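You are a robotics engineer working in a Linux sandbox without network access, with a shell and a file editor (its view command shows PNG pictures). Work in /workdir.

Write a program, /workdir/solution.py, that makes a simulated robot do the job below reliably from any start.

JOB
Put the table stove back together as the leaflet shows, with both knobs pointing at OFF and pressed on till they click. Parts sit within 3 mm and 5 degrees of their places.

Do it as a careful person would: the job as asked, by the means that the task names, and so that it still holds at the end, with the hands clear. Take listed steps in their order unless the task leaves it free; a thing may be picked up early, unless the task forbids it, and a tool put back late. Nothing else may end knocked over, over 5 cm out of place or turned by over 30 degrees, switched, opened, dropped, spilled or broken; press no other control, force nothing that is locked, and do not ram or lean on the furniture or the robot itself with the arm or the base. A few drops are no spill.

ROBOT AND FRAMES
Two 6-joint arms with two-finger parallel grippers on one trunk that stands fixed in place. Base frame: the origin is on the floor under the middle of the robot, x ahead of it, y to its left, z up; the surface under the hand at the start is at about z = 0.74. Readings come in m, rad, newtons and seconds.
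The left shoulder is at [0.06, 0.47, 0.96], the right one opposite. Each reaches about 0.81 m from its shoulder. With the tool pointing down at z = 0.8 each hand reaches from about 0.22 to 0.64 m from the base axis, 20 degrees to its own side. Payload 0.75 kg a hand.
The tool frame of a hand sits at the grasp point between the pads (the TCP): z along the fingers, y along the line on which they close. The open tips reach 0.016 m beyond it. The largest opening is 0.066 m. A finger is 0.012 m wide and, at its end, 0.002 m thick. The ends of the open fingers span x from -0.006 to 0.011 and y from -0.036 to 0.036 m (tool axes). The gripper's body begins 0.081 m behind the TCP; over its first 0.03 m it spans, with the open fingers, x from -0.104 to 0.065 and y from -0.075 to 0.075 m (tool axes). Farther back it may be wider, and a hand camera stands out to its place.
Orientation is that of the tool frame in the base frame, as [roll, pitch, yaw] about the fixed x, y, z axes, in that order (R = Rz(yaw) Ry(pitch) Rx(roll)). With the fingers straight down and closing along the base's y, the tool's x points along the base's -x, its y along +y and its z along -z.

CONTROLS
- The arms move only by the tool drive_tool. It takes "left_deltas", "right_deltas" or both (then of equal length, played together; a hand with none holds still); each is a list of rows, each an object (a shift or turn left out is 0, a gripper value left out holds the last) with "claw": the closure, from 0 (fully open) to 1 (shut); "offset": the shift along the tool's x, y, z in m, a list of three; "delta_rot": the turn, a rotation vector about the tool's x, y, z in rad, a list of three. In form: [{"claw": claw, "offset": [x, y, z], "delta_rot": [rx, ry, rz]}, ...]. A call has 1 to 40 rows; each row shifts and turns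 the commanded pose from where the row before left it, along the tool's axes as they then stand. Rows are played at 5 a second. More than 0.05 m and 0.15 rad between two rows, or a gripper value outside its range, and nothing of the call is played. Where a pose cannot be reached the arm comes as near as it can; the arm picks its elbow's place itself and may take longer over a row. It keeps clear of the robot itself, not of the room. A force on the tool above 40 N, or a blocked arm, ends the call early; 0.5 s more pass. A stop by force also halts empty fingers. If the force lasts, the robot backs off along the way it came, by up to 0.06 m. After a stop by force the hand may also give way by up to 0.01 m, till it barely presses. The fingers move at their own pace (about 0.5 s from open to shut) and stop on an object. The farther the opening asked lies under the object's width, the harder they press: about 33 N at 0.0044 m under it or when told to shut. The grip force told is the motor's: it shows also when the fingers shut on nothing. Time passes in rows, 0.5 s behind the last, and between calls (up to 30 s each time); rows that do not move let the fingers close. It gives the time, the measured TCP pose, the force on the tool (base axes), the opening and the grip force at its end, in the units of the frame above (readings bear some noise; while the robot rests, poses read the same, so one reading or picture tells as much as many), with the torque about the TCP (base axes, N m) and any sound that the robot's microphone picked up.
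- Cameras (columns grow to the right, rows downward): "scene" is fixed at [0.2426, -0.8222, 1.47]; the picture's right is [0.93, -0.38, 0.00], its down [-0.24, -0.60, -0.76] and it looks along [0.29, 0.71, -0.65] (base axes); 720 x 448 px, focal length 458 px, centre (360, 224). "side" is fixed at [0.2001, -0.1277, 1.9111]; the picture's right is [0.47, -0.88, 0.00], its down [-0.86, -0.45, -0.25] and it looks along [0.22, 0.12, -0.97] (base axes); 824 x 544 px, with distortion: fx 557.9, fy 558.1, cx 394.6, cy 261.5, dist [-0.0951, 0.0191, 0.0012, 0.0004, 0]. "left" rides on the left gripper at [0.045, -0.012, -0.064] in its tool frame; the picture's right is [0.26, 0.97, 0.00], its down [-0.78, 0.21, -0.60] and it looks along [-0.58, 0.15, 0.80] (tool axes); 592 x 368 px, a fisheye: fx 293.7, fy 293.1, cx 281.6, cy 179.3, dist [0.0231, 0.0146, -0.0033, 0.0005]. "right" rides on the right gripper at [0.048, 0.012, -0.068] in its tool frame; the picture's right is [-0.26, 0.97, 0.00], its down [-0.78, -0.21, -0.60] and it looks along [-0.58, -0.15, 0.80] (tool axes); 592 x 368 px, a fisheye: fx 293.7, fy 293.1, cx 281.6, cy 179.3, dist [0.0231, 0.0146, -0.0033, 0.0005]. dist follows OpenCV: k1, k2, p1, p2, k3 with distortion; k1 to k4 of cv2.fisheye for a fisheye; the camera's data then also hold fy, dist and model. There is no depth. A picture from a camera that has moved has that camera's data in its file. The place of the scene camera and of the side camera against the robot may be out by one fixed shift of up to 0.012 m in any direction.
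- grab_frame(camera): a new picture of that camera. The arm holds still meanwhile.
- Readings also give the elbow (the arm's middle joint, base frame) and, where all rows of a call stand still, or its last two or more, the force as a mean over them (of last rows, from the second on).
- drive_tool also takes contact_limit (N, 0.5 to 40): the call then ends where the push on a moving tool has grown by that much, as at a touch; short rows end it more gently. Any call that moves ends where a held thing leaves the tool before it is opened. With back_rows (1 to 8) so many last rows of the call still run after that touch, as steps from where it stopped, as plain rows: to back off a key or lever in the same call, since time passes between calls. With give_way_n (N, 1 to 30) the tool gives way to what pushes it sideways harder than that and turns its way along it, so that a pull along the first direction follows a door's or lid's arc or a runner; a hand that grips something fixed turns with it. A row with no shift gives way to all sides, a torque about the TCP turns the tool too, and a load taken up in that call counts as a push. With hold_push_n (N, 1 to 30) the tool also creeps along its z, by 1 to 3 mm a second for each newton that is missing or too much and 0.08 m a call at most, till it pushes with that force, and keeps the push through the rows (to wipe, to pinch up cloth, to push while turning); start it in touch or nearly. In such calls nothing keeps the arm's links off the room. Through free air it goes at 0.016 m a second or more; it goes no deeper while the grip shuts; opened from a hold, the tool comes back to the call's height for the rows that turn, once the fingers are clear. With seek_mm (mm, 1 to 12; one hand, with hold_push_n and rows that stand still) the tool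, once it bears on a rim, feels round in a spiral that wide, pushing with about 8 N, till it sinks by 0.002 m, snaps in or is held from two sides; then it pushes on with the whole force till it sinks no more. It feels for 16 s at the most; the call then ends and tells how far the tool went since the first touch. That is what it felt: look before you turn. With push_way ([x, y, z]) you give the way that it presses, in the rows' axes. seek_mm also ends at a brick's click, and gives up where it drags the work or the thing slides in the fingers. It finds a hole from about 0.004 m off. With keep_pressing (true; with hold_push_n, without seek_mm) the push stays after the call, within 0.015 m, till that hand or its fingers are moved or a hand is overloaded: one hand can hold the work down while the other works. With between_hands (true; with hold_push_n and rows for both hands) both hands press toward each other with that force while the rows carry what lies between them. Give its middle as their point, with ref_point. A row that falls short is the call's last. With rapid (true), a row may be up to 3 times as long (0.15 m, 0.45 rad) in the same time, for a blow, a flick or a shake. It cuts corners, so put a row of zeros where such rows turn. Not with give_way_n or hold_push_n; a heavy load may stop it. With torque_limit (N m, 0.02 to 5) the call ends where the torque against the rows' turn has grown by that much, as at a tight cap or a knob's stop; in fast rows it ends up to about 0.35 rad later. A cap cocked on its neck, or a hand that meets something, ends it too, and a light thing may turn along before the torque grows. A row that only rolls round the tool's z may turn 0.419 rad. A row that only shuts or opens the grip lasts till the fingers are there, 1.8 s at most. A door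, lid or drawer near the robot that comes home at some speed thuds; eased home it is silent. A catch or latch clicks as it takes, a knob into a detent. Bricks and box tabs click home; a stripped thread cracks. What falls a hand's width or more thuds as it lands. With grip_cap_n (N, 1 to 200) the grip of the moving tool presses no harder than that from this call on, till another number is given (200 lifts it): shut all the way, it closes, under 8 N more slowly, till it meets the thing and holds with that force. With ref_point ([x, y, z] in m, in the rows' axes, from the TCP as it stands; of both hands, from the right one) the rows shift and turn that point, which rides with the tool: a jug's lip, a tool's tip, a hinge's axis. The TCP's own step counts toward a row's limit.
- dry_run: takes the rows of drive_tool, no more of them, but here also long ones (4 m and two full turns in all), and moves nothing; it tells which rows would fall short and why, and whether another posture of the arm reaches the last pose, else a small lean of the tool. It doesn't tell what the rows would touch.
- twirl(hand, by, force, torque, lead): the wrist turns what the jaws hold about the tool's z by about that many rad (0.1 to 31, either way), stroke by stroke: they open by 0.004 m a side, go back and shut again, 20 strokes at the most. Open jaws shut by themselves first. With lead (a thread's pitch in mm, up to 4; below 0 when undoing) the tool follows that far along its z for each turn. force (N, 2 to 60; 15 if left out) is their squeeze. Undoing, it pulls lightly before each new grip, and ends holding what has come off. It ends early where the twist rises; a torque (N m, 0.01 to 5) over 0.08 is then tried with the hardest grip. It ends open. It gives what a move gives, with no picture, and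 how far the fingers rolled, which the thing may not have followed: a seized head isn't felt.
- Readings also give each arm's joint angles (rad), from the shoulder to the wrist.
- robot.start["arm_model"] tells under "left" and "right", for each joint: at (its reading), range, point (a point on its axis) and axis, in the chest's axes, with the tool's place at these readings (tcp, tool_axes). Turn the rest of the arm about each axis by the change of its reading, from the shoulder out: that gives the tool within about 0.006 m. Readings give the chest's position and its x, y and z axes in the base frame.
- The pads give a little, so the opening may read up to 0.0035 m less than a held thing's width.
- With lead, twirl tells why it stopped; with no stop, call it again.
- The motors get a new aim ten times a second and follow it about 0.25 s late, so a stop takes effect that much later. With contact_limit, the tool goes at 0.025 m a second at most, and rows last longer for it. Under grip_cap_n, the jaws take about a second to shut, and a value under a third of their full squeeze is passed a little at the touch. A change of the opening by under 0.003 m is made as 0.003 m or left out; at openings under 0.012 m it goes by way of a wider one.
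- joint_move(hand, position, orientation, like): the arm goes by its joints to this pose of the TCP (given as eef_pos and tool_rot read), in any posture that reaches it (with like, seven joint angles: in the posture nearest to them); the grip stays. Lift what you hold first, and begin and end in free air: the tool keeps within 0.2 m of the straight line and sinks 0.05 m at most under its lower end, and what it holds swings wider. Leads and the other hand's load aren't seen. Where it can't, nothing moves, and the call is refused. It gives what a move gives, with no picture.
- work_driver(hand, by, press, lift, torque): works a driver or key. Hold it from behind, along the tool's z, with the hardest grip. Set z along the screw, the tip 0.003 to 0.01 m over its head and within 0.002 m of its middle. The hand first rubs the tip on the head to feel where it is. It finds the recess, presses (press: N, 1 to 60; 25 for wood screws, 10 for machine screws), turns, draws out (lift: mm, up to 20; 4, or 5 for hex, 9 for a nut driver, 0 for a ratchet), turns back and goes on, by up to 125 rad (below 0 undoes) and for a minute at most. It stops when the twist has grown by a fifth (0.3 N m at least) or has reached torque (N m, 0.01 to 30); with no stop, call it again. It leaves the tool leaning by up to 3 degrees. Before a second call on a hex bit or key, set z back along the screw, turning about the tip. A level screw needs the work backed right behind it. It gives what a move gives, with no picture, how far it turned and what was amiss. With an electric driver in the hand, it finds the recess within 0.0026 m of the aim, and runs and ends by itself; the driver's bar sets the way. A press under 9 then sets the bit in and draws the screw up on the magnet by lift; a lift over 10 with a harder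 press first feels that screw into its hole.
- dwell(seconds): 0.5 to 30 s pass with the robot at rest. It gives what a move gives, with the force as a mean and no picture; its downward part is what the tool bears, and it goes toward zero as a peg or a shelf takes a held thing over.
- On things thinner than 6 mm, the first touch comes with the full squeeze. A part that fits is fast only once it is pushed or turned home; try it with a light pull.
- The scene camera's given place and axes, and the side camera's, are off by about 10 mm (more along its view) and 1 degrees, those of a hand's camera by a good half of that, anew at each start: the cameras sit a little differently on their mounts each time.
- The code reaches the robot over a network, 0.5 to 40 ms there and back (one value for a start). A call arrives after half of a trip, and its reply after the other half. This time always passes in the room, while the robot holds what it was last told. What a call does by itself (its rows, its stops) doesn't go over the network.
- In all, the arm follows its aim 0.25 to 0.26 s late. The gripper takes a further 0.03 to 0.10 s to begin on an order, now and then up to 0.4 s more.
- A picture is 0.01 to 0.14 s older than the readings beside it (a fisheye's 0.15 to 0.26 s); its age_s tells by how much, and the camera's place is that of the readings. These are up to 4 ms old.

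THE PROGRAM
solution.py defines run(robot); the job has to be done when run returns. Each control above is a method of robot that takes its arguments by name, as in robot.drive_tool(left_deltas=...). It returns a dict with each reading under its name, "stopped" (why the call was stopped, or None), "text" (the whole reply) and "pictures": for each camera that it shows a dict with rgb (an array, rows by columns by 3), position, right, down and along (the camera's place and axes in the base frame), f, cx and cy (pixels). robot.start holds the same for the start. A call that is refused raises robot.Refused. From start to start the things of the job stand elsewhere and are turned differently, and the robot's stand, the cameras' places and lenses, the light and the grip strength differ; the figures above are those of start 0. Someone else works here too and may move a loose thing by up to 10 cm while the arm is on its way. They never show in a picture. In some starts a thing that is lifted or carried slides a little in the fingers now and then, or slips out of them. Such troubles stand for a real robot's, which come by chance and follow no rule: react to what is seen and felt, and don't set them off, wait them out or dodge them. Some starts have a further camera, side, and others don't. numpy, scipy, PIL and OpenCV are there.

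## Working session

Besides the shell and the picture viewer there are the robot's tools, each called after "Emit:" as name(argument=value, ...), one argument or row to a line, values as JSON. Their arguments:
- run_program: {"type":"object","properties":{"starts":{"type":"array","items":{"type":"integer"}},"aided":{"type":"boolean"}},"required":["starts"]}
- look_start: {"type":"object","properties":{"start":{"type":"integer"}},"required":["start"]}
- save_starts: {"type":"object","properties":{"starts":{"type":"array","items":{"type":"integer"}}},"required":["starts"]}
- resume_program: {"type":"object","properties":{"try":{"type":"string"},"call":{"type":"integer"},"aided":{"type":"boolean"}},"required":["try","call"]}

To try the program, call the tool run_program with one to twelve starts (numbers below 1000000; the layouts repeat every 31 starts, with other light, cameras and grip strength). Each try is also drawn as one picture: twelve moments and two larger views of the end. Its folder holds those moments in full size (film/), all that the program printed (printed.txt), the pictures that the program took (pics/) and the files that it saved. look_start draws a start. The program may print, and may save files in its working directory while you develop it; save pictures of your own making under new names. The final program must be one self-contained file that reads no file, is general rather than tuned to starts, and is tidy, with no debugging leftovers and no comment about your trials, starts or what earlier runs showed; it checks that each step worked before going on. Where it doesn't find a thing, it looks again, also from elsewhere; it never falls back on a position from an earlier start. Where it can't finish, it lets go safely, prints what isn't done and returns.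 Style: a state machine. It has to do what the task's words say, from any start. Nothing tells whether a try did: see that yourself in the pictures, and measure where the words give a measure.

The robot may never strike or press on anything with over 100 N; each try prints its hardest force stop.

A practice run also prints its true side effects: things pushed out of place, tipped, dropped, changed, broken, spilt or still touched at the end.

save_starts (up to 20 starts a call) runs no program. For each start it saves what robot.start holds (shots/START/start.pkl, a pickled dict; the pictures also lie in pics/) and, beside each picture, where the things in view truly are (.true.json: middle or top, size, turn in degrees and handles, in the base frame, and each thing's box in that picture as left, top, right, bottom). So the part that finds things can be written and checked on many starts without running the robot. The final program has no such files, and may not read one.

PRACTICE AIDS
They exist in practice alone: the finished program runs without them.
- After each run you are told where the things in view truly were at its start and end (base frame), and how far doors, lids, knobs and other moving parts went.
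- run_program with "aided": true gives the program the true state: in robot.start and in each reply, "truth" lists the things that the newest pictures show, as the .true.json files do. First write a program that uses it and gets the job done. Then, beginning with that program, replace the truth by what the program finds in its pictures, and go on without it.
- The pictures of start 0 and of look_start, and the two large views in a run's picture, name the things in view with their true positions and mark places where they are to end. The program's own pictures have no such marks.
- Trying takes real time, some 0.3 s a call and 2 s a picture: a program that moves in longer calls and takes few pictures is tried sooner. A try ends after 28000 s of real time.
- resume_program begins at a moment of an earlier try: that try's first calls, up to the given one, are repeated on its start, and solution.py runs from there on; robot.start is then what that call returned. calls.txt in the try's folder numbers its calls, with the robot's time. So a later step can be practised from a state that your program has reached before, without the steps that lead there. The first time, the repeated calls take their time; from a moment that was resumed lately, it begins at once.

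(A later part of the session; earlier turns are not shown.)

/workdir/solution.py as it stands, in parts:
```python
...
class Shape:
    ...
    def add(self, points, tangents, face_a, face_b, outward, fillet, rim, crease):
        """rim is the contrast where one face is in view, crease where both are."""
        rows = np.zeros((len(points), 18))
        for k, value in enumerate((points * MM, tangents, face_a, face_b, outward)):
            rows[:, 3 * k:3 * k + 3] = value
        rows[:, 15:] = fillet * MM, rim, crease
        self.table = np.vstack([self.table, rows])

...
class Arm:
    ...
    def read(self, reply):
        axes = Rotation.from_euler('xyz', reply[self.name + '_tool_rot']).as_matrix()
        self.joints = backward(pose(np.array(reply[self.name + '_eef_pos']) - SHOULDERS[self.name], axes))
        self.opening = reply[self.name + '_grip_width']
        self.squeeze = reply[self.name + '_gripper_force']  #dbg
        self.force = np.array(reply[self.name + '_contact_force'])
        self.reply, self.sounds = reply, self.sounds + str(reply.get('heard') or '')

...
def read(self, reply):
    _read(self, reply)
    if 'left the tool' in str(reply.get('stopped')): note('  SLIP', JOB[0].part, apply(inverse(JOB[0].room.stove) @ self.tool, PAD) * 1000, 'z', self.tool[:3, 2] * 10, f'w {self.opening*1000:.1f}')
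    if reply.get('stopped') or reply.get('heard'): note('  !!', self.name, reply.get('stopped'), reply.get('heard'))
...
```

```bash
cd /workdir/dev; ls; cat mk.sh; ./mk.sh final; wc -l /workdir/solution.py; grep -n "note(\|keep(\|dbg" /workdir/solution.py | head; awk 'length>120' /workdir/solution.py | wc -l; python -m pyflakes /workdir/solution.py 2>&1 | head
```

```text
base0.py
bundle.py
cam0.py
caps.pkl
dbg.py
ex1.py
ex2.py
ex3.py
ex4.py
ex5.py
ex6.py
ex7.py
ex8.py
ex9.py
final_before_tidy.py
good_034
good_038
good_045
good_051
good_061
good_075
h1.py
h2.py
h3.py
hooks.py
k0.py
kin0.py
mk.sh
mk14.py
mk16.py
mounts.pkl
mounts2.pkl
n.sh
p0_head.py
p1_geom.py
p2_shape.py
p3_view.py
p4_old.py
p4_things.py
p5_arm.py
p6_old.py
p6_room.py
p7_find.py
p8_job.py
sh.py
sheet.py
show.py
stovefit.pkl
t1.py
t2.py
t3.py
t_227.py
t_231.py
t_231b.py
t_231c.py
t_bmove.py
t_bowl.py
t_bowl2.py
t_bowl3.py
t_bshift.py
t_c.py
t_c2.py
t_c3.py
t_carve.py
t_cb.py
t_cb2.py
t_cb3.py
t_cb4.py
t_cb5.py
t_cb6.py
t_cb7.py
t_cb8.py
t_cset.py
t_det.py
t_edge.py
t_edge2.py
t_edge3.py
t_edge4.py
t_edge5.py
t_edge6.py
t_end.py
t_far.py
t_fing.py
t_fing2.py
t_flip.py
t_h2.py
t_hand.py
t_k10.py
t_k11.py
t_k12.py
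t_k13.py
t_k14.py
t_k15.py
t_k16.py
t_k17.py
t_k2.py
t_k3.py
t_k4.py
t_k5.py
t_k6.py
t_k7.py
t_k8.py
t_k9.py
t_kh.py
t_kin.py
t_kin2.py
t_kk.py
t_kk2.py
t_knob.py
t_kset.py
t_lean.py
t_lean2.py
t_lean3.py
t_lean4.py
t_lean5.py
t_lib.py
t_low.py
t_mar.py
t_mc10.py
t_model.py
t_model2.py
t_noplan.py
t_np2.py
t_np3.py
t_onward.py
t_onward2.py
t_plan.py
t_play.py
t_pre.py
t_pre2.py
t_push.py
t_r.py
t_rel.py
t_shapes.py
t_sp0.py
t_sp1.py
t_sp2.py
t_stiff.py
t_stiff2.py
t_stove.py
t_sup10.py
t_sur.py
t_sur2.py
t_up0.py
t_up1.py
t_up2.py
t_up3.py
t_up4.py
try_059
try_071
try_083
ups.pkl
v0.py
x0.py
x1.py
x10.py
x11.py
x12.py
x13.py
x14.py
x15.py
x16.py
x2.py
x3.py
x4.py
x5.py
x6.py
x7.py
x8.py
x9.py
y1.py
y2.py
y3.py
y4.py
y5.py
#!/bin/bash
# mk.sh dev | final [extra files]
cd /workdir/dev; M="p1_geom.py p2_shape.py p3_view.py p4_things.py p5_arm.py p6_room.py p7_find.py p8_job.py"
if [ "$1" = final ]; then cat p0_head.py $M | grep -v '#dbg$' > ../solution.py; else shift; cat $M hooks.py "$@" > ../solution.py; fi
python -m py_compile ../solution.py
1949 /workdir/solution.py
0
python3.13: No module named pyflakes
```

```bash
cd /workdir/dev; mkdir -p try_089; cp ../solution.py p*.py try_089/; python - <<'E'
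import ast,re,collections
src=open('/workdir/solution.py').read()
t=ast.parse(src)
names=collections.Counter(re.findall(r'[A-Za-z_][A-Za-z_0-9]*',src))
for n in ast.walk(t):
    if isinstance(n,(ast.FunctionDef,ast.ClassDef)) and names[n.name]<2: print('unused def',n.name)
for n in t.body:
    if isinstance(n,ast.Assign):
        for x in ast.walk(n.targets[0]):
            if isinstance(x,ast.Name) and names[x.id]<2: print('unused const',x.id)
    if isinstance(n,(ast.Import,ast.ImportFrom)):
        for a in n.names:
            nm=(a.asname or a.name).split('.')[0]
            if names[nm]<2: print('unused import',nm)
for f in ast.walk(t):
    if isinstance(f,ast.FunctionDef):
        st=set();ld=set()
        for x in ast.walk(f):
            if isinstance(x,ast.Name):
                (st if isinstance(x.ctx,ast.Store) else ld).add(x.id)
        for a in f.args.args: 
            if a.arg not in ld and a.arg!='self': print('unused arg',f.name,a.arg)
        for v in st-ld-{'_'}: print('unused local',f.name,v)
E
grep -n -i "trial\|start [0-9]\|earlier\|layout\|debug\|TODO" /workdir/solution.py | head
```

```text
unused def __str__
unused arg outline _
```

Emit:
run_program(
  starts=[232,233,234,235,236,237,238,239,240,241,242,243],
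)

```text
start 232: the program ran to its end; ended at 955 s after 633 calls; force stops 0; side effects: none; picture: runs/089_start232/film.png
truly, at the start (base frame, m): table stove middle [0.61, 0.05, 0.782], turned -90.0 degrees; drip bowl middle [0.463, 0.431, 0.757], turned -81.0 degrees; pan support middle [0.648, 0.462, 0.767], turned -36.0 degrees; small burner middle [0.355, 0.292, 0.76], turned -160.0 degrees; small burner cap middle [0.414, 0.134, 0.755], turned -89.0 degrees; drip bowl middle [0.46, -0.315, 0.757], turned -90.0 degrees; pan support middle [0.648, -0.315, 0.767], turned -45.0 degrees; large burner middle [0.406, -0.141, 0.768], turned 119.0 degrees; large burner cap middle [0.417, -0.046, 0.755], turned -89.0 degrees; stove knob middle [0.415, 0.075, 0.762], turned -124.0 degrees; stove knob middle [0.416, 0.013, 0.762], turned -54.0 degrees; narrow white board middle [0.415, 0.044, 0.744], turned -89.0 degrees; long white board middle [0.561, 0.447, 0.744], turned -81.0 degrees
truly, at the end (base frame, m): table stove middle [0.61, 0.05, 0.782], turned -90.0 degrees; drip bowl middle [0.635, 0.172, 0.8], turned -125.0 degrees; pan support middle [0.635, 0.172, 0.827], turned -45.0 degrees; small burner middle [0.636, 0.172, 0.805], turned 135.0 degrees; small burner cap middle [0.635, 0.172, 0.826], turned -49.0 degrees; drip bowl middle [0.636, -0.073, 0.8], turned -135.0 degrees; pan support middle [0.635, -0.072, 0.827], turned -45.0 degrees; large burner middle [0.636, -0.072, 0.805], turned -163.0 degrees; large burner cap middle [0.636, -0.073, 0.826], turned -79.0 degrees; stove knob middle [0.514, 0.083, 0.824], turned -90.0 degrees; stove knob middle [0.514, 0.017, 0.824], turned -89.0 degrees; long white board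 middle [0.561, 0.447, 0.744], turned -81.0 degrees; white cake box right front ear middle [0.461, 0.699, 0.741], turned to -0.0 degrees (shut 90.0, open 0.0); long grey board middle [0.56, -0.315, 0.744], turned -90.0 degrees
truly, parts that move: white cake box right side turns from 90 (shut) to 0 (open) degrees: -0 at the start, -0 to -0 on the way, -0 at the end; white cake box right back ear turns from 90 (shut) to 0 (open) degrees: 0 at the start, 0 to 0 on the way, 0 at the end; white cake box right front ear turns from 90 (shut) to 0 (open) degrees: -0 at the start, -0 to -0 on the way, -0 at the end; white cake box inner wall turns from 90 (shut) to 0 (open) degrees: -0 at the start, -0 to -0 on the way, -0 at the end; white cake box wall top turns from 90 (shut) to 0 (open) degrees: -0 at the start, -0 to -0 on the way, -0 at the end; white cake box right lid wing turns from 90 (shut) to 0 (open) degrees: 0 at the start, 0 to 0 on the way, 0 at the end

start 233: the program ran to its end; ended at 829 s after 552 calls; force stops 0; side effects: none; picture: runs/089_start233/film.png
truly, at the start (base frame, m): table stove middle [0.51, 0.06, 0.782], turned -90.0 degrees; drip bowl middle [0.337, 0.441, 0.757], turned 164.0 degrees; pan support middle [0.609, 0.478, 0.766], turned 175.0 degrees; small burner middle [0.313, 0.259, 0.768], turned -153.0 degrees; small burner cap middle [0.293, 0.182, 0.755], turned 28.0 degrees; drip bowl middle [0.343, -0.296, 0.757], turned -91.0 degrees; pan support middle [0.53, -0.283, 0.767], turned -92.0 degrees; large burner middle [0.296, -0.135, 0.768], turned -35.0 degrees; large burner cap middle [0.309, -0.034, 0.755], turned -89.0 degrees; stove knob middle [0.307, 0.087, 0.762], turned -124.0 degrees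; stove knob middle [0.308, 0.025, 0.762], turned -54.0 degrees; long white board middle [0.482, 0.426, 0.744], turned -93.0 degrees; narrow white board middle [0.307, 0.056, 0.744], turned -89.0 degrees; long grey board middle [0.443, -0.298, 0.744], turned -91.0 degrees
truly, at the end (base frame, m): table stove middle [0.51, 0.06, 0.782], turned -90.0 degrees; drip bowl middle [0.535, 0.181, 0.8], turned -93.0 degrees; pan support middle [0.535, 0.182, 0.827], turned 135.0 degrees; small burner middle [0.535, 0.182, 0.805], turned -114.0 degrees; small burner cap middle [0.536, 0.183, 0.826], turned 57.0 degrees; drip bowl middle [0.535, -0.061, 0.8], turned -137.0 degrees; pan support middle [0.535, -0.061, 0.827], turned -45.0 degrees; large burner middle [0.536, -0.062, 0.805], turned 4.0 degrees; large burner cap middle [0.536, -0.062, 0.826], turned -52.0 degrees; stove knob middle [0.414, 0.092, 0.824], turned -90.0 degrees; stove knob middle [0.414, 0.026, 0.824], turned -90.0 degrees; long white board middle [0.482, 0.426, 0.744], turned -93.0 degrees; long grey board middle [0.443, -0.298, 0.744], turned -91.0 degrees; white cake box right front ear middle [0.361, 0.699, 0.741], turned to -0.0 degrees (shut 90.0, open 0.0); folded orange t-shirt middle [0.605, -0.525, 0.771], turned -89.0 degrees; white cake box right side middle [0.468, 0.699, 0.741], turned to -0.0 degrees (shut 90.0, open 0.0)
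truly, parts that move: white cake box right side turns from 90 (shut) to 0 (open) degrees: -0 at the start, -0 to -0 on the way, -0 at the end; white cake box right back ear turns from 90 (shut) to 0 (open) degrees: 0 at the start, 0 to 0 on the way, 0 at the end; white cake box right front ear turns from 90 (shut) to 0 (open) degrees: -0 at the start, -0 to -0 on the way, -0 at the end; white cake box inner wall turns from 90 (shut) to 0 (open) degrees: -0 at the start, -0 to -0 on the way, -0 at the end; white cake box right lid wing turns from 90 (shut) to 0 (open) degrees: 0 at the start, 0 to 0 on the way, 0 at the end

start 234: the program ran to its end; ended at 863 s after 582 calls; force stops 0; side effects: none; picture: runs/089_start234/film.png
truly, at the start (base frame, m): table stove middle [0.556, -0.048, 0.782], turned -91.0 degrees; drip bowl middle [0.389, 0.34, 0.757], turned -74.0 degrees; pan support middle [0.647, 0.364, 0.767], turned -69.0 degrees; small burner middle [0.311, 0.17, 0.764], turned 24.0 degrees; small burner cap middle [0.373, 0.055, 0.755], turned 99.0 degrees; drip bowl middle [0.41, -0.415, 0.757], turned -90.0 degrees; pan support middle [0.598, -0.415, 0.767], turned -45.0 degrees; large burner middle [0.333, -0.22, 0.768], turned -14.0 degrees; large burner cap middle [0.365, -0.14, 0.755], turned -90.0 degrees; stove knob middle [0.365, -0.019, 0.762], turned -125.0 degrees; stove knob middle [0.365, -0.081, 0.762], turned -55.0 degrees; narrow white board middle [0.365, -0.05, 0.744], turned -90.0 degrees; long white board middle [0.532, 0.345, 0.744], turned -86.0 degrees; long grey board middle [0.51, -0.415, 0.744], turned -90.0 degrees
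truly, at the end (base frame, m): table stove middle [0.556, -0.048, 0.782], turned -91.0 degrees; drip bowl middle [0.584, 0.073, 0.8], turned 32.0 degrees; pan support middle [0.584, 0.074, 0.827], turned -136.0 degrees; small burner middle [0.584, 0.074, 0.805], turned 130.0 degrees; small burner cap middle [0.584, 0.073, 0.826], turned 78.0 degrees; drip bowl middle [0.58, -0.171, 0.8], turned -115.0 degrees; pan support middle [0.579, -0.17, 0.827], turned -46.0 degrees; large burner middle [0.58, -0.171, 0.805], turned -56.0 degrees; large burner cap middle [0.58, -0.171, 0.826], turned -102.0 degrees; stove knob middle [0.461, -0.013, 0.824], turned -91.0 degrees; stove knob middle [0.46, -0.079, 0.824], turned -91.0 degrees; white cake box right front ear middle [0.411, 0.599, 0.741], turned to -0.0 degrees (shut 90.0, open 0.0); long grey board middle [0.51, -0.415, 0.744], turned -90.0 degrees; white cake box inner wall middle [0.358, 0.71, 0.741], turned to -0.0 degrees (shut 90.0, open 0.0); white cake box wall top middle [0.385, 0.71, 0.741], turned to -0.0 degrees (shut 90.0, open 0.0); white cake box right side middle [0.518, 0.599, 0.741], turned to -0.0 degrees (shut 90.0, open 0.0)
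truly, parts that move: white cake box right side turns from 90 (shut) to 0 (open) degrees: -0 at the start, -0 to -0 on the way, -0 at the end; white cake box right back ear turns from 90 (shut) to 0 (open) degrees: 0 at the start, 0 to 0 on the way, 0 at the end; white cake box right front ear turns from 90 (shut) to 0 (open) degrees: -0 at the start, -0 to -0 on the way, -0 at the end; white cake box inner wall turns from 90 (shut) to 0 (open) degrees: -0 at the start, -0 to -0 on the way, -0 at the end; white cake box wall top turns from 90 (shut) to 0 (open) degrees: -0 at the start, -0 to -0 on the way, -0 at the end; white cake box right lid wing turns from 90 (shut) to 0 (open) degrees: 0 at the start, 0 to 0 on the way, 0 at the end

start 235: the program ran to its end; ended at 905 s after 597 calls; force stops 0; side effects: none; picture: runs/089_start235/film.png
truly, at the start (base frame, m): table stove middle [0.61, -0.05, 0.782], turned -90.0 degrees; drip bowl middle [0.442, 0.383, 0.757], turned 134.0 degrees; pan support middle [0.72, 0.423, 0.765], turned -84.0 degrees; small burner middle [0.378, 0.155, 0.768], turned 159.0 degrees; small burner cap middle [0.394, 0.046, 0.755], turned -91.0 degrees; drip bowl middle [0.416, -0.503, 0.757], turned -94.0 degrees; pan support middle [0.648, -0.415, 0.767], turned -45.0 degrees; large burner middle [0.39, -0.28, 0.76], turned 64.0 degrees; large burner cap middle [0.392, -0.134, 0.755], turned -91.0 degrees; stove knob middle [0.393, -0.013, 0.762], turned -126.0 degrees; stove knob middle [0.393, -0.075, 0.762], turned -56.0 degrees; narrow white board middle [0.393, -0.044, 0.744], turned -91.0 degrees; long white board middle [0.575, 0.353, 0.744], turned -91.0 degrees
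truly, at the end (base frame, m): table stove middle [0.61, -0.05, 0.782], turned -90.0 degrees; drip bowl middle [0.635, 0.073, 0.8], turned -5.0 degrees; pan support middle [0.635, 0.073, 0.827], turned -135.0 degrees; small burner middle [0.636, 0.072, 0.805], turned 74.0 degrees; small burner cap middle [0.636, 0.072, 0.826], turned -100.0 degrees; drip bowl middle [0.636, -0.171, 0.8], turned 164.0 degrees; pan support middle [0.636, -0.172, 0.827], turned -45.0 degrees; large burner middle [0.636, -0.172, 0.805], turned -36.0 degrees; large burner cap middle [0.636, -0.173, 0.826], turned -141.0 degrees; stove knob middle [0.514, -0.017, 0.824], turned -90.0 degrees; stove knob middle [0.514, -0.083, 0.824], turned -90.0 degrees; white cake box right front ear middle [0.461, 0.599, 0.741], turned to -0.0 degrees (shut 90.0, open 0.0); long grey board middle [0.56, -0.415, 0.744], turned -90.0 degrees; white cake box inner wall middle [0.408, 0.71, 0.741], turned to -0.0 degrees (shut 90.0, open 0.0); white cake box wall top middle [0.435, 0.71, 0.741], turned to -0.0 degrees (shut 90.0, open 0.0); white cake box front wall middle [0.463, 0.71, 0.741], turned to -0.0 degrees (shut 90.0, open 0.0)
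truly, parts that move: white cake box right side turns from 90 (shut) to 0 (open) degrees: -0 at the start, -0 to -0 on the way, -0 at the end; white cake box right back ear turns from 90 (shut) to 0 (open) degrees: 0 at the start, 0 to 0 on the way, 0 at the end; white cake box right front ear turns from 90 (shut) to 0 (open) degrees: -0 at the start, -0 to -0 on the way, -0 at the end; white cake box inner wall turns from 90 (shut) to 0 (open) degrees: -0 at the start, -0 to -0 on the way, -0 at the end; white cake box wall top turns from 90 (shut) to 0 (open) degrees: -0 at the start, -0 to -0 on the way, -0 at the end; white cake box front wall turns from 90 (shut) to 0 (open) degrees: -0 at the start, -0 to -0 on the way, -0 at the end; white cake box right lid wing turns from 90 (shut) to 0 (open) degrees: 0 at the start, 0 to 0 on the way, 0 at the end

start 236: the program ran to its end; ended at 845 s after 541 calls; force stops 0; side effects: none; picture: runs/089_start236/film.png
truly, at the start (base frame, m): table stove middle [0.56, 0.0, 0.782], turned -90.0 degrees; drip bowl middle [0.419, 0.432, 0.757], turned 107.0 degrees; pan support middle [0.644, 0.419, 0.766], turned -98.0 degrees; small burner middle [0.358, 0.166, 0.768], turned -89.0 degrees; small burner cap middle [0.36, 0.086, 0.755], turned -89.0 degrees; drip bowl middle [0.41, -0.365, 0.757], turned -90.0 degrees; pan support middle [0.598, -0.365, 0.767], turned -45.0 degrees; large burner middle [0.325, -0.236, 0.76], turned -116.0 degrees; large burner cap middle [0.349, -0.153, 0.755], turned -169.0 degrees; stove knob middle [0.361, 0.027, 0.762], turned -124.0 degrees; stove knob middle [0.363, -0.035, 0.762], turned -54.0 degrees; narrow white board middle [0.362, -0.004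, 0.744], turned -89.0 degrees; long grey board middle [0.51, -0.365, 0.744], turned -90.0 degrees; long white board middle [0.504, 0.365, 0.744], turned -86.0 degrees
truly, at the end (base frame, m): table stove middle [0.56, 0.0, 0.782], turned -90.0 degrees; drip bowl middle [0.587, 0.123, 0.8], turned 26.0 degrees; pan support middle [0.587, 0.122, 0.827], turned -135.0 degrees; small burner middle [0.587, 0.122, 0.805], turned -106.0 degrees; small burner cap middle [0.586, 0.122, 0.826], turned -88.0 degrees; drip bowl middle [0.586, -0.123, 0.8], turned -116.0 degrees; pan support middle [0.586, -0.122, 0.827], turned -45.0 degrees; large burner middle [0.586, -0.122, 0.805], turned -5.0 degrees; large burner cap middle [0.587, -0.122, 0.826], turned -139.0 degrees; stove knob middle [0.464, 0.033, 0.824], turned -90.0 degrees; stove knob middle [0.464, -0.033, 0.824], turned -90.0 degrees; white cake box right front ear middle [0.411, 0.649, 0.741], turned to -0.0 degrees (shut 90.0, open 0.0); long white board middle [0.504, 0.365, 0.744], turned -86.0 degrees; long grey board middle [0.51, -0.365, 0.744], turned -90.0 degrees; white cake box right side middle [0.518, 0.649, 0.741], turned to -0.0 degrees (shut 90.0, open 0.0); white cake box inner wall middle [0.358, 0.76, 0.741], turned to -0.0 degrees (shut 90.0, open 0.0)
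truly, parts that move: white cake box right side turns from 90 (shut) to 0 (open) degrees: -0 at the start, -0 to -0 on the way, -0 at the end; white cake box right back ear turns from 90 (shut) to 0 (open) degrees: 0 at the start, 0 to 0 on the way, 0 at the end; white cake box right front ear turns from 90 (shut) to 0 (open) degrees: -0 at the start, -0 to -0 on the way, -0 at the end; white cake box inner wall turns from 90 (shut) to 0 (open) degrees: -0 at the start, -0 to -0 on the way, -0 at the end; white cake box right lid wing turns from 90 (shut) to 0 (open) degrees: 0 at the start, 0 to 0 on the way, 0 at the end

start 237: the program ran to its end; ended at 792 s after 526 calls; force stops 0; side effects: none; picture: runs/089_start237/film.png
truly, at the start (base frame, m): table stove middle [0.56, -0.1, 0.782], turned -90.0 degrees; drip bowl middle [0.418, 0.277, 0.757], turned -76.0 degrees; pan support middle [0.666, 0.384, 0.765], turned -152.0 degrees; small burner middle [0.385, 0.149, 0.764], turned 4.0 degrees; small burner cap middle [0.358, -0.009, 0.755], turned -91.0 degrees; drip bowl middle [0.359, -0.53, 0.757], turned -77.0 degrees; pan support middle [0.561, -0.442, 0.767], turned 92.0 degrees; large burner middle [0.364, -0.327, 0.76], turned 79.0 degrees; large burner cap middle [0.354, -0.189, 0.755], turned -91.0 degrees; stove knob middle [0.357, -0.068, 0.762], turned -126.0 degrees; stove knob middle [0.355, -0.13, 0.762], turned -56.0 degrees; narrow white board middle [0.356, -0.099, 0.744], turned -91.0 degrees
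truly, at the end (base frame, m): table stove middle [0.56, -0.1, 0.782], turned -90.0 degrees; drip bowl middle [0.586, 0.022, 0.8], turned -44.0 degrees; pan support middle [0.585, 0.022, 0.827], turned 135.0 degrees; small burner middle [0.586, 0.022, 0.805], turned 40.0 degrees; small burner cap middle [0.586, 0.021, 0.826], turned -101.0 degrees; drip bowl middle [0.586, -0.222, 0.8], turned -153.0 degrees; pan support middle [0.585, -0.222, 0.827], turned 135.0 degrees; large burner middle [0.585, -0.222, 0.805], turned 58.0 degrees; large burner cap middle [0.585, -0.222, 0.826], turned -131.0 degrees; stove knob middle [0.464, -0.067, 0.824], turned -90.0 degrees; stove knob middle [0.464, -0.133, 0.824], turned -90.0 degrees; white cake box right front ear middle [0.411, 0.549, 0.741], turned to -0.0 degrees (shut 90.0, open 0.0); long grey board middle [0.51, -0.465, 0.744], turned -90.0 degrees; white cake box inner wall middle [0.358, 0.66, 0.741], turned to -0.0 degrees (shut 90.0, open 0.0); white cake box wall top middle [0.385, 0.66, 0.741], turned to -0.0 degrees (shut 90.0, open 0.0); white cake box front wall middle [0.413, 0.66, 0.741], turned to -0.0 degrees (shut 90.0, open 0.0)
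truly, parts that move: white cake box right side turns from 90 (shut) to 0 (open) degrees: -0 at the start, -0 to -0 on the way, -0 at the end; white cake box right back ear turns from 90 (shut) to 0 (open) degrees: 0 at the start, 0 to 0 on the way, 0 at the end; white cake box right front ear turns from 90 (shut) to 0 (open) degrees: -0 at the start, -0 to -0 on the way, -0 at the end; white cake box inner wall turns from 90 (shut) to 0 (open) degrees: -0 at the start, -0 to -0 on the way, -0 at the end; white cake box wall top turns from 90 (shut) to 0 (open) degrees: -0 at the start, -0 to -0 on the way, -0 at the end; white cake box front wall turns from 90 (shut) to 0 (open) degrees: -0 at the start, -0 to -0 on the way, -0 at the end; white cake box right lid wing turns from 90 (shut) to 0 (open) degrees: 0 at the start, 0 to 0 on the way, 0 at the end

start 238: the program ran to its end; ended at 831 s after 561 calls; force stops 0; side effects: none; picture: runs/089_start238/film.png
truly, at the start (base frame, m): table stove middle [0.56, 0.0, 0.782], turned -90.0 degrees; drip bowl middle [0.459, 0.364, 0.757], turned -85.0 degrees; pan support middle [0.678, 0.435, 0.765], turned 129.0 degrees; small burner middle [0.335, 0.236, 0.76], turned 128.0 degrees; small burner cap middle [0.363, 0.096, 0.755], turned -89.0 degrees; drip bowl middle [0.41, -0.365, 0.757], turned -90.0 degrees; pan support middle [0.598, -0.365, 0.767], turned -45.0 degrees; large burner middle [0.33, -0.176, 0.768], turned 2.0 degrees; large burner cap middle [0.366, -0.084, 0.755], turned -89.0 degrees; stove knob middle [0.364, 0.037, 0.762], turned -124.0 degrees; stove knob middle [0.365, -0.025, 0.762], turned -54.0 degrees; narrow white board middle [0.365, 0.006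, 0.744], turned -89.0 degrees; long grey board middle [0.51, -0.365, 0.744], turned -90.0 degrees; long white board middle [0.527, 0.373, 0.744], turned -87.0 degrees
truly, at the end (base frame, m): table stove middle [0.56, 0.0, 0.782], turned -90.0 degrees; drip bowl middle [0.585, 0.123, 0.8], turned -50.0 degrees; pan support middle [0.585, 0.123, 0.827], turned 44.0 degrees; small burner middle [0.586, 0.122, 0.805], turned -172.0 degrees; small burner cap middle [0.587, 0.123, 0.826], turned -50.0 degrees; drip bowl middle [0.586, -0.122, 0.8], turned -115.0 degrees; pan support middle [0.585, -0.122, 0.827], turned -45.0 degrees; large burner middle [0.586, -0.122, 0.805], turned 32.0 degrees; large burner cap middle [0.585, -0.122, 0.826], turned -100.0 degrees; stove knob middle [0.464, 0.033, 0.824], turned -90.0 degrees; stove knob middle [0.464, -0.033, 0.824], turned -89.0 degrees; white cake box right front ear middle [0.411, 0.649, 0.741], turned to -0.0 degrees (shut 90.0, open 0.0); long grey board middle [0.51, -0.365, 0.744], turned -90.0 degrees; long white board middle [0.527, 0.373, 0.744], turned -87.0 degrees; white cake box right side middle [0.518, 0.649, 0.741], turned to -0.0 degrees (shut 90.0, open 0.0); white cake box inner wall middle [0.358, 0.76, 0.741], turned to -0.0 degrees (shut 90.0, open 0.0)
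truly, parts that move: white cake box right side turns from 90 (shut) to 0 (open) degrees: -0 at the start, -0 to -0 on the way, -0 at the end; white cake box right back ear turns from 90 (shut) to 0 (open) degrees: 0 at the start, 0 to 0 on the way, 0 at the end; white cake box right front ear turns from 90 (shut) to 0 (open) degrees: -0 at the start, -0 to -0 on the way, -0 at the end; white cake box inner wall turns from 90 (shut) to 0 (open) degrees: -0 at the start, -0 to -0 on the way, -0 at the end; white cake box right lid wing turns from 90 (shut) to 0 (open) degrees: 0 at the start, 0 to 0 on the way, 0 at the end

start 239: the program ran to its end; ended at 798 s after 531 calls; force stops 0; side effects: none; picture: runs/089_start239/film.png
truly, at the start (base frame, m): table stove middle [0.51, 0.1, 0.782], turned -90.0 degrees; drip bowl middle [0.383, 0.531, 0.757], turned -36.0 degrees; pan support middle [0.598, 0.545, 0.766], turned -92.0 degrees; small burner middle [0.314, 0.291, 0.768], turned -119.0 degrees; small burner cap middle [0.304, 0.191, 0.755], turned -88.0 degrees; drip bowl middle [0.328, -0.333, 0.757], turned -145.0 degrees; pan support middle [0.59, -0.242, 0.767], turned 93.0 degrees; large burner middle [0.317, -0.143, 0.765], turned -53.0 degrees; large burner cap middle [0.311, 0.011, 0.755], turned -88.0 degrees; stove knob middle [0.306, 0.132, 0.762], turned -123.0 degrees; stove knob middle [0.309, 0.07, 0.762], turned -53.0 degrees; narrow white board middle [0.307, 0.101, 0.744], turned -88.0 degrees; long grey board middle [0.466, -0.258, 0.744], turned -90.0 degrees; long white board middle [0.478, 0.476, 0.744], turned -92.0 degrees
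truly, at the end (base frame, m): table stove middle [0.51, 0.1, 0.782], turned -90.0 degrees; drip bowl middle [0.536, 0.223, 0.8], turned -126.0 degrees; pan support middle [0.536, 0.222, 0.827], turned -135.0 degrees; small burner middle [0.536, 0.222, 0.805], turned -155.0 degrees; small burner cap middle [0.536, 0.222, 0.826], turned -118.0 degrees; drip bowl middle [0.535, -0.023, 0.8], turned 94.0 degrees; pan support middle [0.536, -0.021, 0.827], turned 135.0 degrees; large burner middle [0.536, -0.022, 0.805], turned 56.0 degrees; large burner cap middle [0.536, -0.022, 0.826], turned -118.0 degrees; stove knob middle [0.414, 0.133, 0.824], turned -91.0 degrees; stove knob middle [0.414, 0.067, 0.824], turned -90.0 degrees; long white board middle [0.483, 0.475, 0.744], turned -91.0 degrees; long grey board middle [0.466, -0.258, 0.744], turned -90.0 degrees; folded orange t-shirt middle [0.605, -0.475, 0.771], turned -89.0 degrees; white cake box right front ear middle [0.361, 0.749, 0.741], turned to -0.0 degrees (shut 90.0, open 0.0); folded grey t-shirt middle [0.615, -0.471, 0.75], turned -91.0 degrees
truly, parts that move: white cake box right side turns from 90 (shut) to 0 (open) degrees: -0 at the start, -0 to -0 on the way, -0 at the end; white cake box right back ear turns from 90 (shut) to 0 (open) degrees: 0 at the start, 0 to 0 on the way, 0 at the end; white cake box right front ear turns from 90 (shut) to 0 (open) degrees: -0 at the start, -0 to -0 on the way, -0 at the end; white cake box right lid wing turns from 90 (shut) to 0 (open) degrees: 0 at the start, 0 to 0 on the way, 0 at the end

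start 240: the program ran to its end; ended at 923 s after 607 calls; force stops 0; side effects: none; picture: runs/089_start240/film.png
truly, at the start (base frame, m): table stove middle [0.56, 0.05, 0.782], turned -90.0 degrees; drip bowl middle [0.38, 0.441, 0.757], turned -179.0 degrees; pan support middle [0.681, 0.473, 0.766], turned 156.0 degrees; small burner middle [0.307, 0.238, 0.764], turned 87.0 degrees; small burner cap middle [0.342, 0.154, 0.755], turned -13.0 degrees; drip bowl middle [0.41, -0.315, 0.757], turned -90.0 degrees; pan support middle [0.598, -0.315, 0.767], turned -45.0 degrees; large burner middle [0.363, -0.192, 0.765], turned -116.0 degrees; large burner cap middle [0.365, -0.04, 0.755], turned -90.0 degrees; stove knob middle [0.365, 0.081, 0.762], turned -125.0 degrees; stove knob middle [0.365, 0.019, 0.762], turned -55.0 degrees; narrow white board middle [0.365, 0.05, 0.744], turned -90.0 degrees; long grey board middle [0.51, -0.315, 0.744], turned -90.0 degrees
truly, at the end (base frame, m): table stove middle [0.56, 0.05, 0.782], turned -90.0 degrees; drip bowl middle [0.586, 0.172, 0.8], turned -77.0 degrees; pan support middle [0.584, 0.172, 0.827], turned 135.0 degrees; small burner middle [0.586, 0.172, 0.805], turned -133.0 degrees; small burner cap middle [0.587, 0.173, 0.826], turned 36.0 degrees; drip bowl middle [0.586, -0.072, 0.8], turned -36.0 degrees; pan support middle [0.585, -0.071, 0.827], turned -45.0 degrees; large burner middle [0.586, -0.072, 0.805], turned 22.0 degrees; large burner cap middle [0.586, -0.072, 0.826], turned -80.0 degrees; stove knob middle [0.464, 0.083, 0.824], turned -90.0 degrees; stove knob middle [0.464, 0.017, 0.824], turned -91.0 degrees; long white board middle [0.52, 0.453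, 0.744], turned -94.0 degrees; white cake box right front ear middle [0.411, 0.699, 0.741], turned to -0.0 degrees (shut 90.0, open 0.0); long grey board middle [0.51, -0.315, 0.744], turned -90.0 degrees; white cake box right side middle [0.518, 0.699, 0.741], turned to -0.0 degrees (shut 90.0, open 0.0); folded orange t-shirt middle [0.655, -0.525, 0.771], turned -89.0 degrees
truly, parts that move: white cake box right side turns from 90 (shut) to 0 (open) degrees: -0 at the start, -0 to -0 on the way, -0 at the end; white cake box right back ear turns from 90 (shut) to 0 (open) degrees: 0 at the start, 0 to 0 on the way, 0 at the end; white cake box right front ear turns from 90 (shut) to 0 (open) degrees: -0 at the start, -0 to -0 on the way, -0 at the end; white cake box inner wall turns from 90 (shut) to 0 (open) degrees: -0 at the start, -0 to -0 on the way, -0 at the end; white cake box right lid wing turns from 90 (shut) to 0 (open) degrees: 0 at the start, 0 to 0 on the way, 0 at the end; white cake box front wall turns from 90 (shut) to 0 (open) degrees: -0 at the start, -0 to -0 on the way, -0 at the end

start 241: the program ran to its end; ended at 827 s after 546 calls; force stops 0; side effects: none; picture: runs/089_start241/film.png
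truly, at the start (base frame, m): table stove middle [0.51, -0.05, 0.782], turned -90.0 degrees; drip bowl middle [0.39, 0.338, 0.757], turned -85.0 degrees; pan support middle [0.618, 0.371, 0.767], turned -7.0 degrees; small burner middle [0.289, 0.146, 0.768], turned 53.0 degrees; small burner cap middle [0.315, 0.04, 0.755], turned -90.0 degrees; drip bowl middle [0.36, -0.415, 0.757], turned -90.0 degrees; pan support middle [0.548, -0.415, 0.767], turned -45.0 degrees; large burner middle [0.288, -0.247, 0.768], turned -14.0 degrees; large burner cap middle [0.315, -0.14, 0.755], turned -90.0 degrees; stove knob middle [0.315, -0.019, 0.762], turned -125.0 degrees; stove knob middle [0.315, -0.081, 0.762], turned -55.0 degrees; narrow white board middle [0.315, -0.05, 0.744], turned -90.0 degrees; long grey board middle [0.46, -0.415, 0.744], turned -90.0 degrees; long white board middle [0.49, 0.346, 0.744], turned -85.0 degrees
truly, at the end (base frame, m): table stove middle [0.51, -0.05, 0.782], turned -90.0 degrees; drip bowl middle [0.536, 0.072, 0.8], turned 117.0 degrees; pan support middle [0.535, 0.072, 0.827], turned -45.0 degrees; small burner middle [0.536, 0.072, 0.805], turned 112.0 degrees; small burner cap middle [0.536, 0.072, 0.826], turned -61.0 degrees; drip bowl middle [0.537, -0.171, 0.8], turned -115.0 degrees; pan support middle [0.535, -0.172, 0.827], turned -45.0 degrees; large burner middle [0.536, -0.171, 0.805], turned 14.0 degrees; large burner cap middle [0.536, -0.171, 0.826], turned -61.0 degrees; stove knob middle [0.414, -0.017, 0.824], turned -90.0 degrees; stove knob middle [0.414, -0.083, 0.824], turned -90.0 degrees; white cake box right front ear middle [0.361, 0.599, 0.741], turned to -0.0 degrees (shut 90.0, open 0.0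); long grey board middle [0.46, -0.415, 0.744], turned -90.0 degrees; white cake box right side middle [0.468, 0.599, 0.741], turned to -0.0 degrees (shut 90.0, open 0.0); long white board middle [0.49, 0.346, 0.744], turned -85.0 degrees; white cake box inner wall middle [0.308, 0.71, 0.741], turned to -0.0 degrees (shut 90.0, open 0.0)
truly, parts that move: white cake box right side turns from 90 (shut) to 0 (open) degrees: -0 at the start, -0 to -0 on the way, -0 at the end; white cake box right front ear turns from 90 (shut) to 0 (open) degrees: -0 at the start, -0 to -0 on the way, -0 at the end; white cake box inner wall turns from 90 (shut) to 0 (open) degrees: -0 at the start, -0 to -0 on the way, -0 at the end; white cake box right back ear turns from 90 (shut) to 0 (open) degrees: 0 at the start, 0 to 0 on the way, 0 at the end; white cake box right lid wing turns from 90 (shut) to 0 (open) degrees: 0 at the start, 0 to 0 on the way, 0 at the end

start 242: the program ran to its end; ended at 855 s after 562 calls; force stops 0; side effects: none; picture: runs/089_start242/film.png
truly, at the start (base frame, m): table stove middle [0.56, 0.0, 0.782], turned -90.0 degrees; drip bowl middle [0.416, 0.39, 0.757], turned -93.0 degrees; pan support middle [0.668, 0.444, 0.765], turned 17.0 degrees; small burner middle [0.346, 0.153, 0.768], turned 5.0 degrees; small burner cap middle [0.365, 0.09, 0.755], turned -90.0 degrees; drip bowl middle [0.359, -0.434, 0.757], turned 168.0 degrees; pan support middle [0.598, -0.365, 0.767], turned -45.0 degrees; large burner middle [0.338, -0.238, 0.764], turned -180.0 degrees; large burner cap middle [0.356, -0.11, 0.755], turned 1.0 degrees; stove knob middle [0.365, 0.031, 0.762], turned -125.0 degrees; stove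 knob middle [0.365, -0.031, 0.762], turned -55.0 degrees; narrow white board middle [0.365, 0.0, 0.744], turned -90.0 degrees; long white board middle [0.516, 0.384, 0.744], turned -93.0 degrees
truly, at the end (base frame, m): table stove middle [0.56, 0.0, 0.782], turned -90.0 degrees; drip bowl middle [0.586, 0.122, 0.8], turned -95.0 degrees; pan support middle [0.586, 0.123, 0.827], turned -45.0 degrees; small burner middle [0.586, 0.122, 0.805], turned -16.0 degrees; small burner cap middle [0.586, 0.122, 0.826], turned -70.0 degrees; drip bowl middle [0.586, -0.122, 0.8], turned -24.0 degrees; pan support middle [0.585, -0.122, 0.827], turned -45.0 degrees; large burner middle [0.587, -0.122, 0.805], turned -59.0 degrees; large burner cap middle [0.587, -0.122, 0.826], turned 12.0 degrees; stove knob middle [0.464, 0.033, 0.824], turned -91.0 degrees; stove knob middle [0.464, -0.033, 0.824], turned -89.0 degrees; white cake box right front ear middle [0.411, 0.649, 0.741], turned to -0.0 degrees (shut 90.0, open 0.0); long white board middle [0.516, 0.384, 0.744], turned -93.0 degrees; long grey board middle [0.51, -0.365, 0.744], turned -90.0 degrees; white cake box right side middle [0.518, 0.649, 0.741], turned to -0.0 degrees (shut 90.0, open 0.0); white cake box inner wall middle [0.358, 0.76, 0.741], turned to -0.0 degrees (shut 90.0, open 0.0)
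truly, parts that move: white cake box right side turns from 90 (shut) to 0 (open) degrees: -0 at the start, -0 to -0 on the way, -0 at the end; white cake box right back ear turns from 90 (shut) to 0 (open) degrees: 0 at the start, 0 to 0 on the way, 0 at the end; white cake box right front ear turns from 90 (shut) to 0 (open) degrees: -0 at the start, -0 to -0 on the way, -0 at the end; white cake box inner wall turns from 90 (shut) to 0 (open) degrees: -0 at the start, -0 to -0 on the way, -0 at the end; white cake box wall top turns from 90 (shut) to 0 (open) degrees: -0 at the start, -0 to -0 on the way, -0 at the end; white cake box right lid wing turns from 90 (shut) to 0 (open) degrees: 0 at the start, 0 to 0 on the way, 0 at the end

start 243: the program ran to its end; ended at 869 s after 574 calls; force stops 0; side effects: none; picture: runs/089_start243/film.png
truly, at the start (base frame, m): table stove middle [0.51, 0.0, 0.782], turned -90.0 degrees; drip bowl middle [0.347, 0.43, 0.757], turned -171.0 degrees; pan support middle [0.64, 0.412, 0.767], turned 50.0 degrees; small burner middle [0.308, 0.247, 0.762], turned -168.0 degrees; small burner cap middle [0.316, 0.093, 0.755], turned -93.0 degrees; drip bowl middle [0.36, -0.365, 0.757], turned -90.0 degrees; pan support middle [0.548, -0.365, 0.767], turned -45.0 degrees; large burner middle [0.323, -0.24, 0.76], turned -161.0 degrees; large burner cap middle [0.295, -0.138, 0.755], turned -172.0 degrees; stove knob middle [0.313, 0.034, 0.762], turned -128.0 degrees; stove knob middle [0.31, -0.028, 0.762], turned -58.0 degrees; narrow white board middle [0.311, 0.003, 0.744], turned -93.0 degrees; long white board middle [0.48, 0.389, 0.744], turned -84.0 degrees; long grey board middle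 [0.46, -0.365, 0.744], turned -90.0 degrees
truly, at the end (base frame, m): table stove middle [0.51, 0.0, 0.782], turned -90.0 degrees; drip bowl middle [0.535, 0.122, 0.8], turned -65.0 degrees; pan support middle [0.535, 0.122, 0.827], turned 45.0 degrees; small burner middle [0.536, 0.123, 0.805], turned 85.0 degrees; small burner cap middle [0.535, 0.123, 0.826], turned -55.0 degrees; drip bowl middle [0.536, -0.123, 0.8], turned -145.0 degrees; pan support middle [0.535, -0.121, 0.827], turned -45.0 degrees; large burner middle [0.537, -0.122, 0.805], turned -130.0 degrees; large burner cap middle [0.537, -0.122, 0.826], turned 107.0 degrees; stove knob middle [0.414, 0.033, 0.824], turned -90.0 degrees; stove knob middle [0.414, -0.033, 0.824], turned -90.0 degrees; long grey board middle [0.46, -0.365, 0.744], turned -90.0 degrees; white cake box right front ear middle [0.361, 0.65, 0.741], turned to -0.0 degrees (shut 90.0, open 0.0); long white board middle [0.48, 0.389, 0.744], turned -84.0 degrees; white cake box right side middle [0.468, 0.65, 0.741], turned to -0.0 degrees (shut 90.0, open 0.0); white cake box inner wall middle [0.308, 0.76, 0.741], turned to -0.0 degrees (shut 90.0, open 0.0)
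truly, parts that move: white cake box right side turns from 90 (shut) to 0 (open) degrees: -0 at the start, -0 to -0 on the way, -0 at the end; white cake box right front ear turns from 90 (shut) to 0 (open) degrees: -0 at the start, -0 to -0 on the way, -0 at the end; white cake box inner wall turns from 90 (shut) to 0 (open) degrees: -0 at the start, -0 to -0 on the way, -0 at the end; white cake box right back ear turns from 90 (shut) to 0 (open) degrees: 0 at the start, 0 to 0 on the way, 0 at the end; white cake box front wall turns from 90 (shut) to 0 (open) degrees: -0 at the start, -0 to -0 on the way, -0 at the end; white cake box right lid wing turns from 90 (shut) to 0 (open) degrees: 0 at the start, 0 to 0 on the way, 0 at the end; white cake box back wall turns from 90 (shut) to 0 (open) degrees: 0 at the start, 0 to 0 on the way, 0 at the end
```

```bash
cd /workdir; for d in runs/089_*; do echo "== $d"; cat $d/printed.txt | head -20; done; cp -r dev/try_089 dev/good_089; cmp solution.py dev/good_089/solution.py && echo same
```

```text
== runs/089_start232
== runs/089_start233
== runs/089_start234
== runs/089_start235
== runs/089_start236
== runs/089_start237
== runs/089_start238
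== runs/089_start239
== runs/089_start240
== runs/089_start241
== runs/089_start242
== runs/089_start243
same
```

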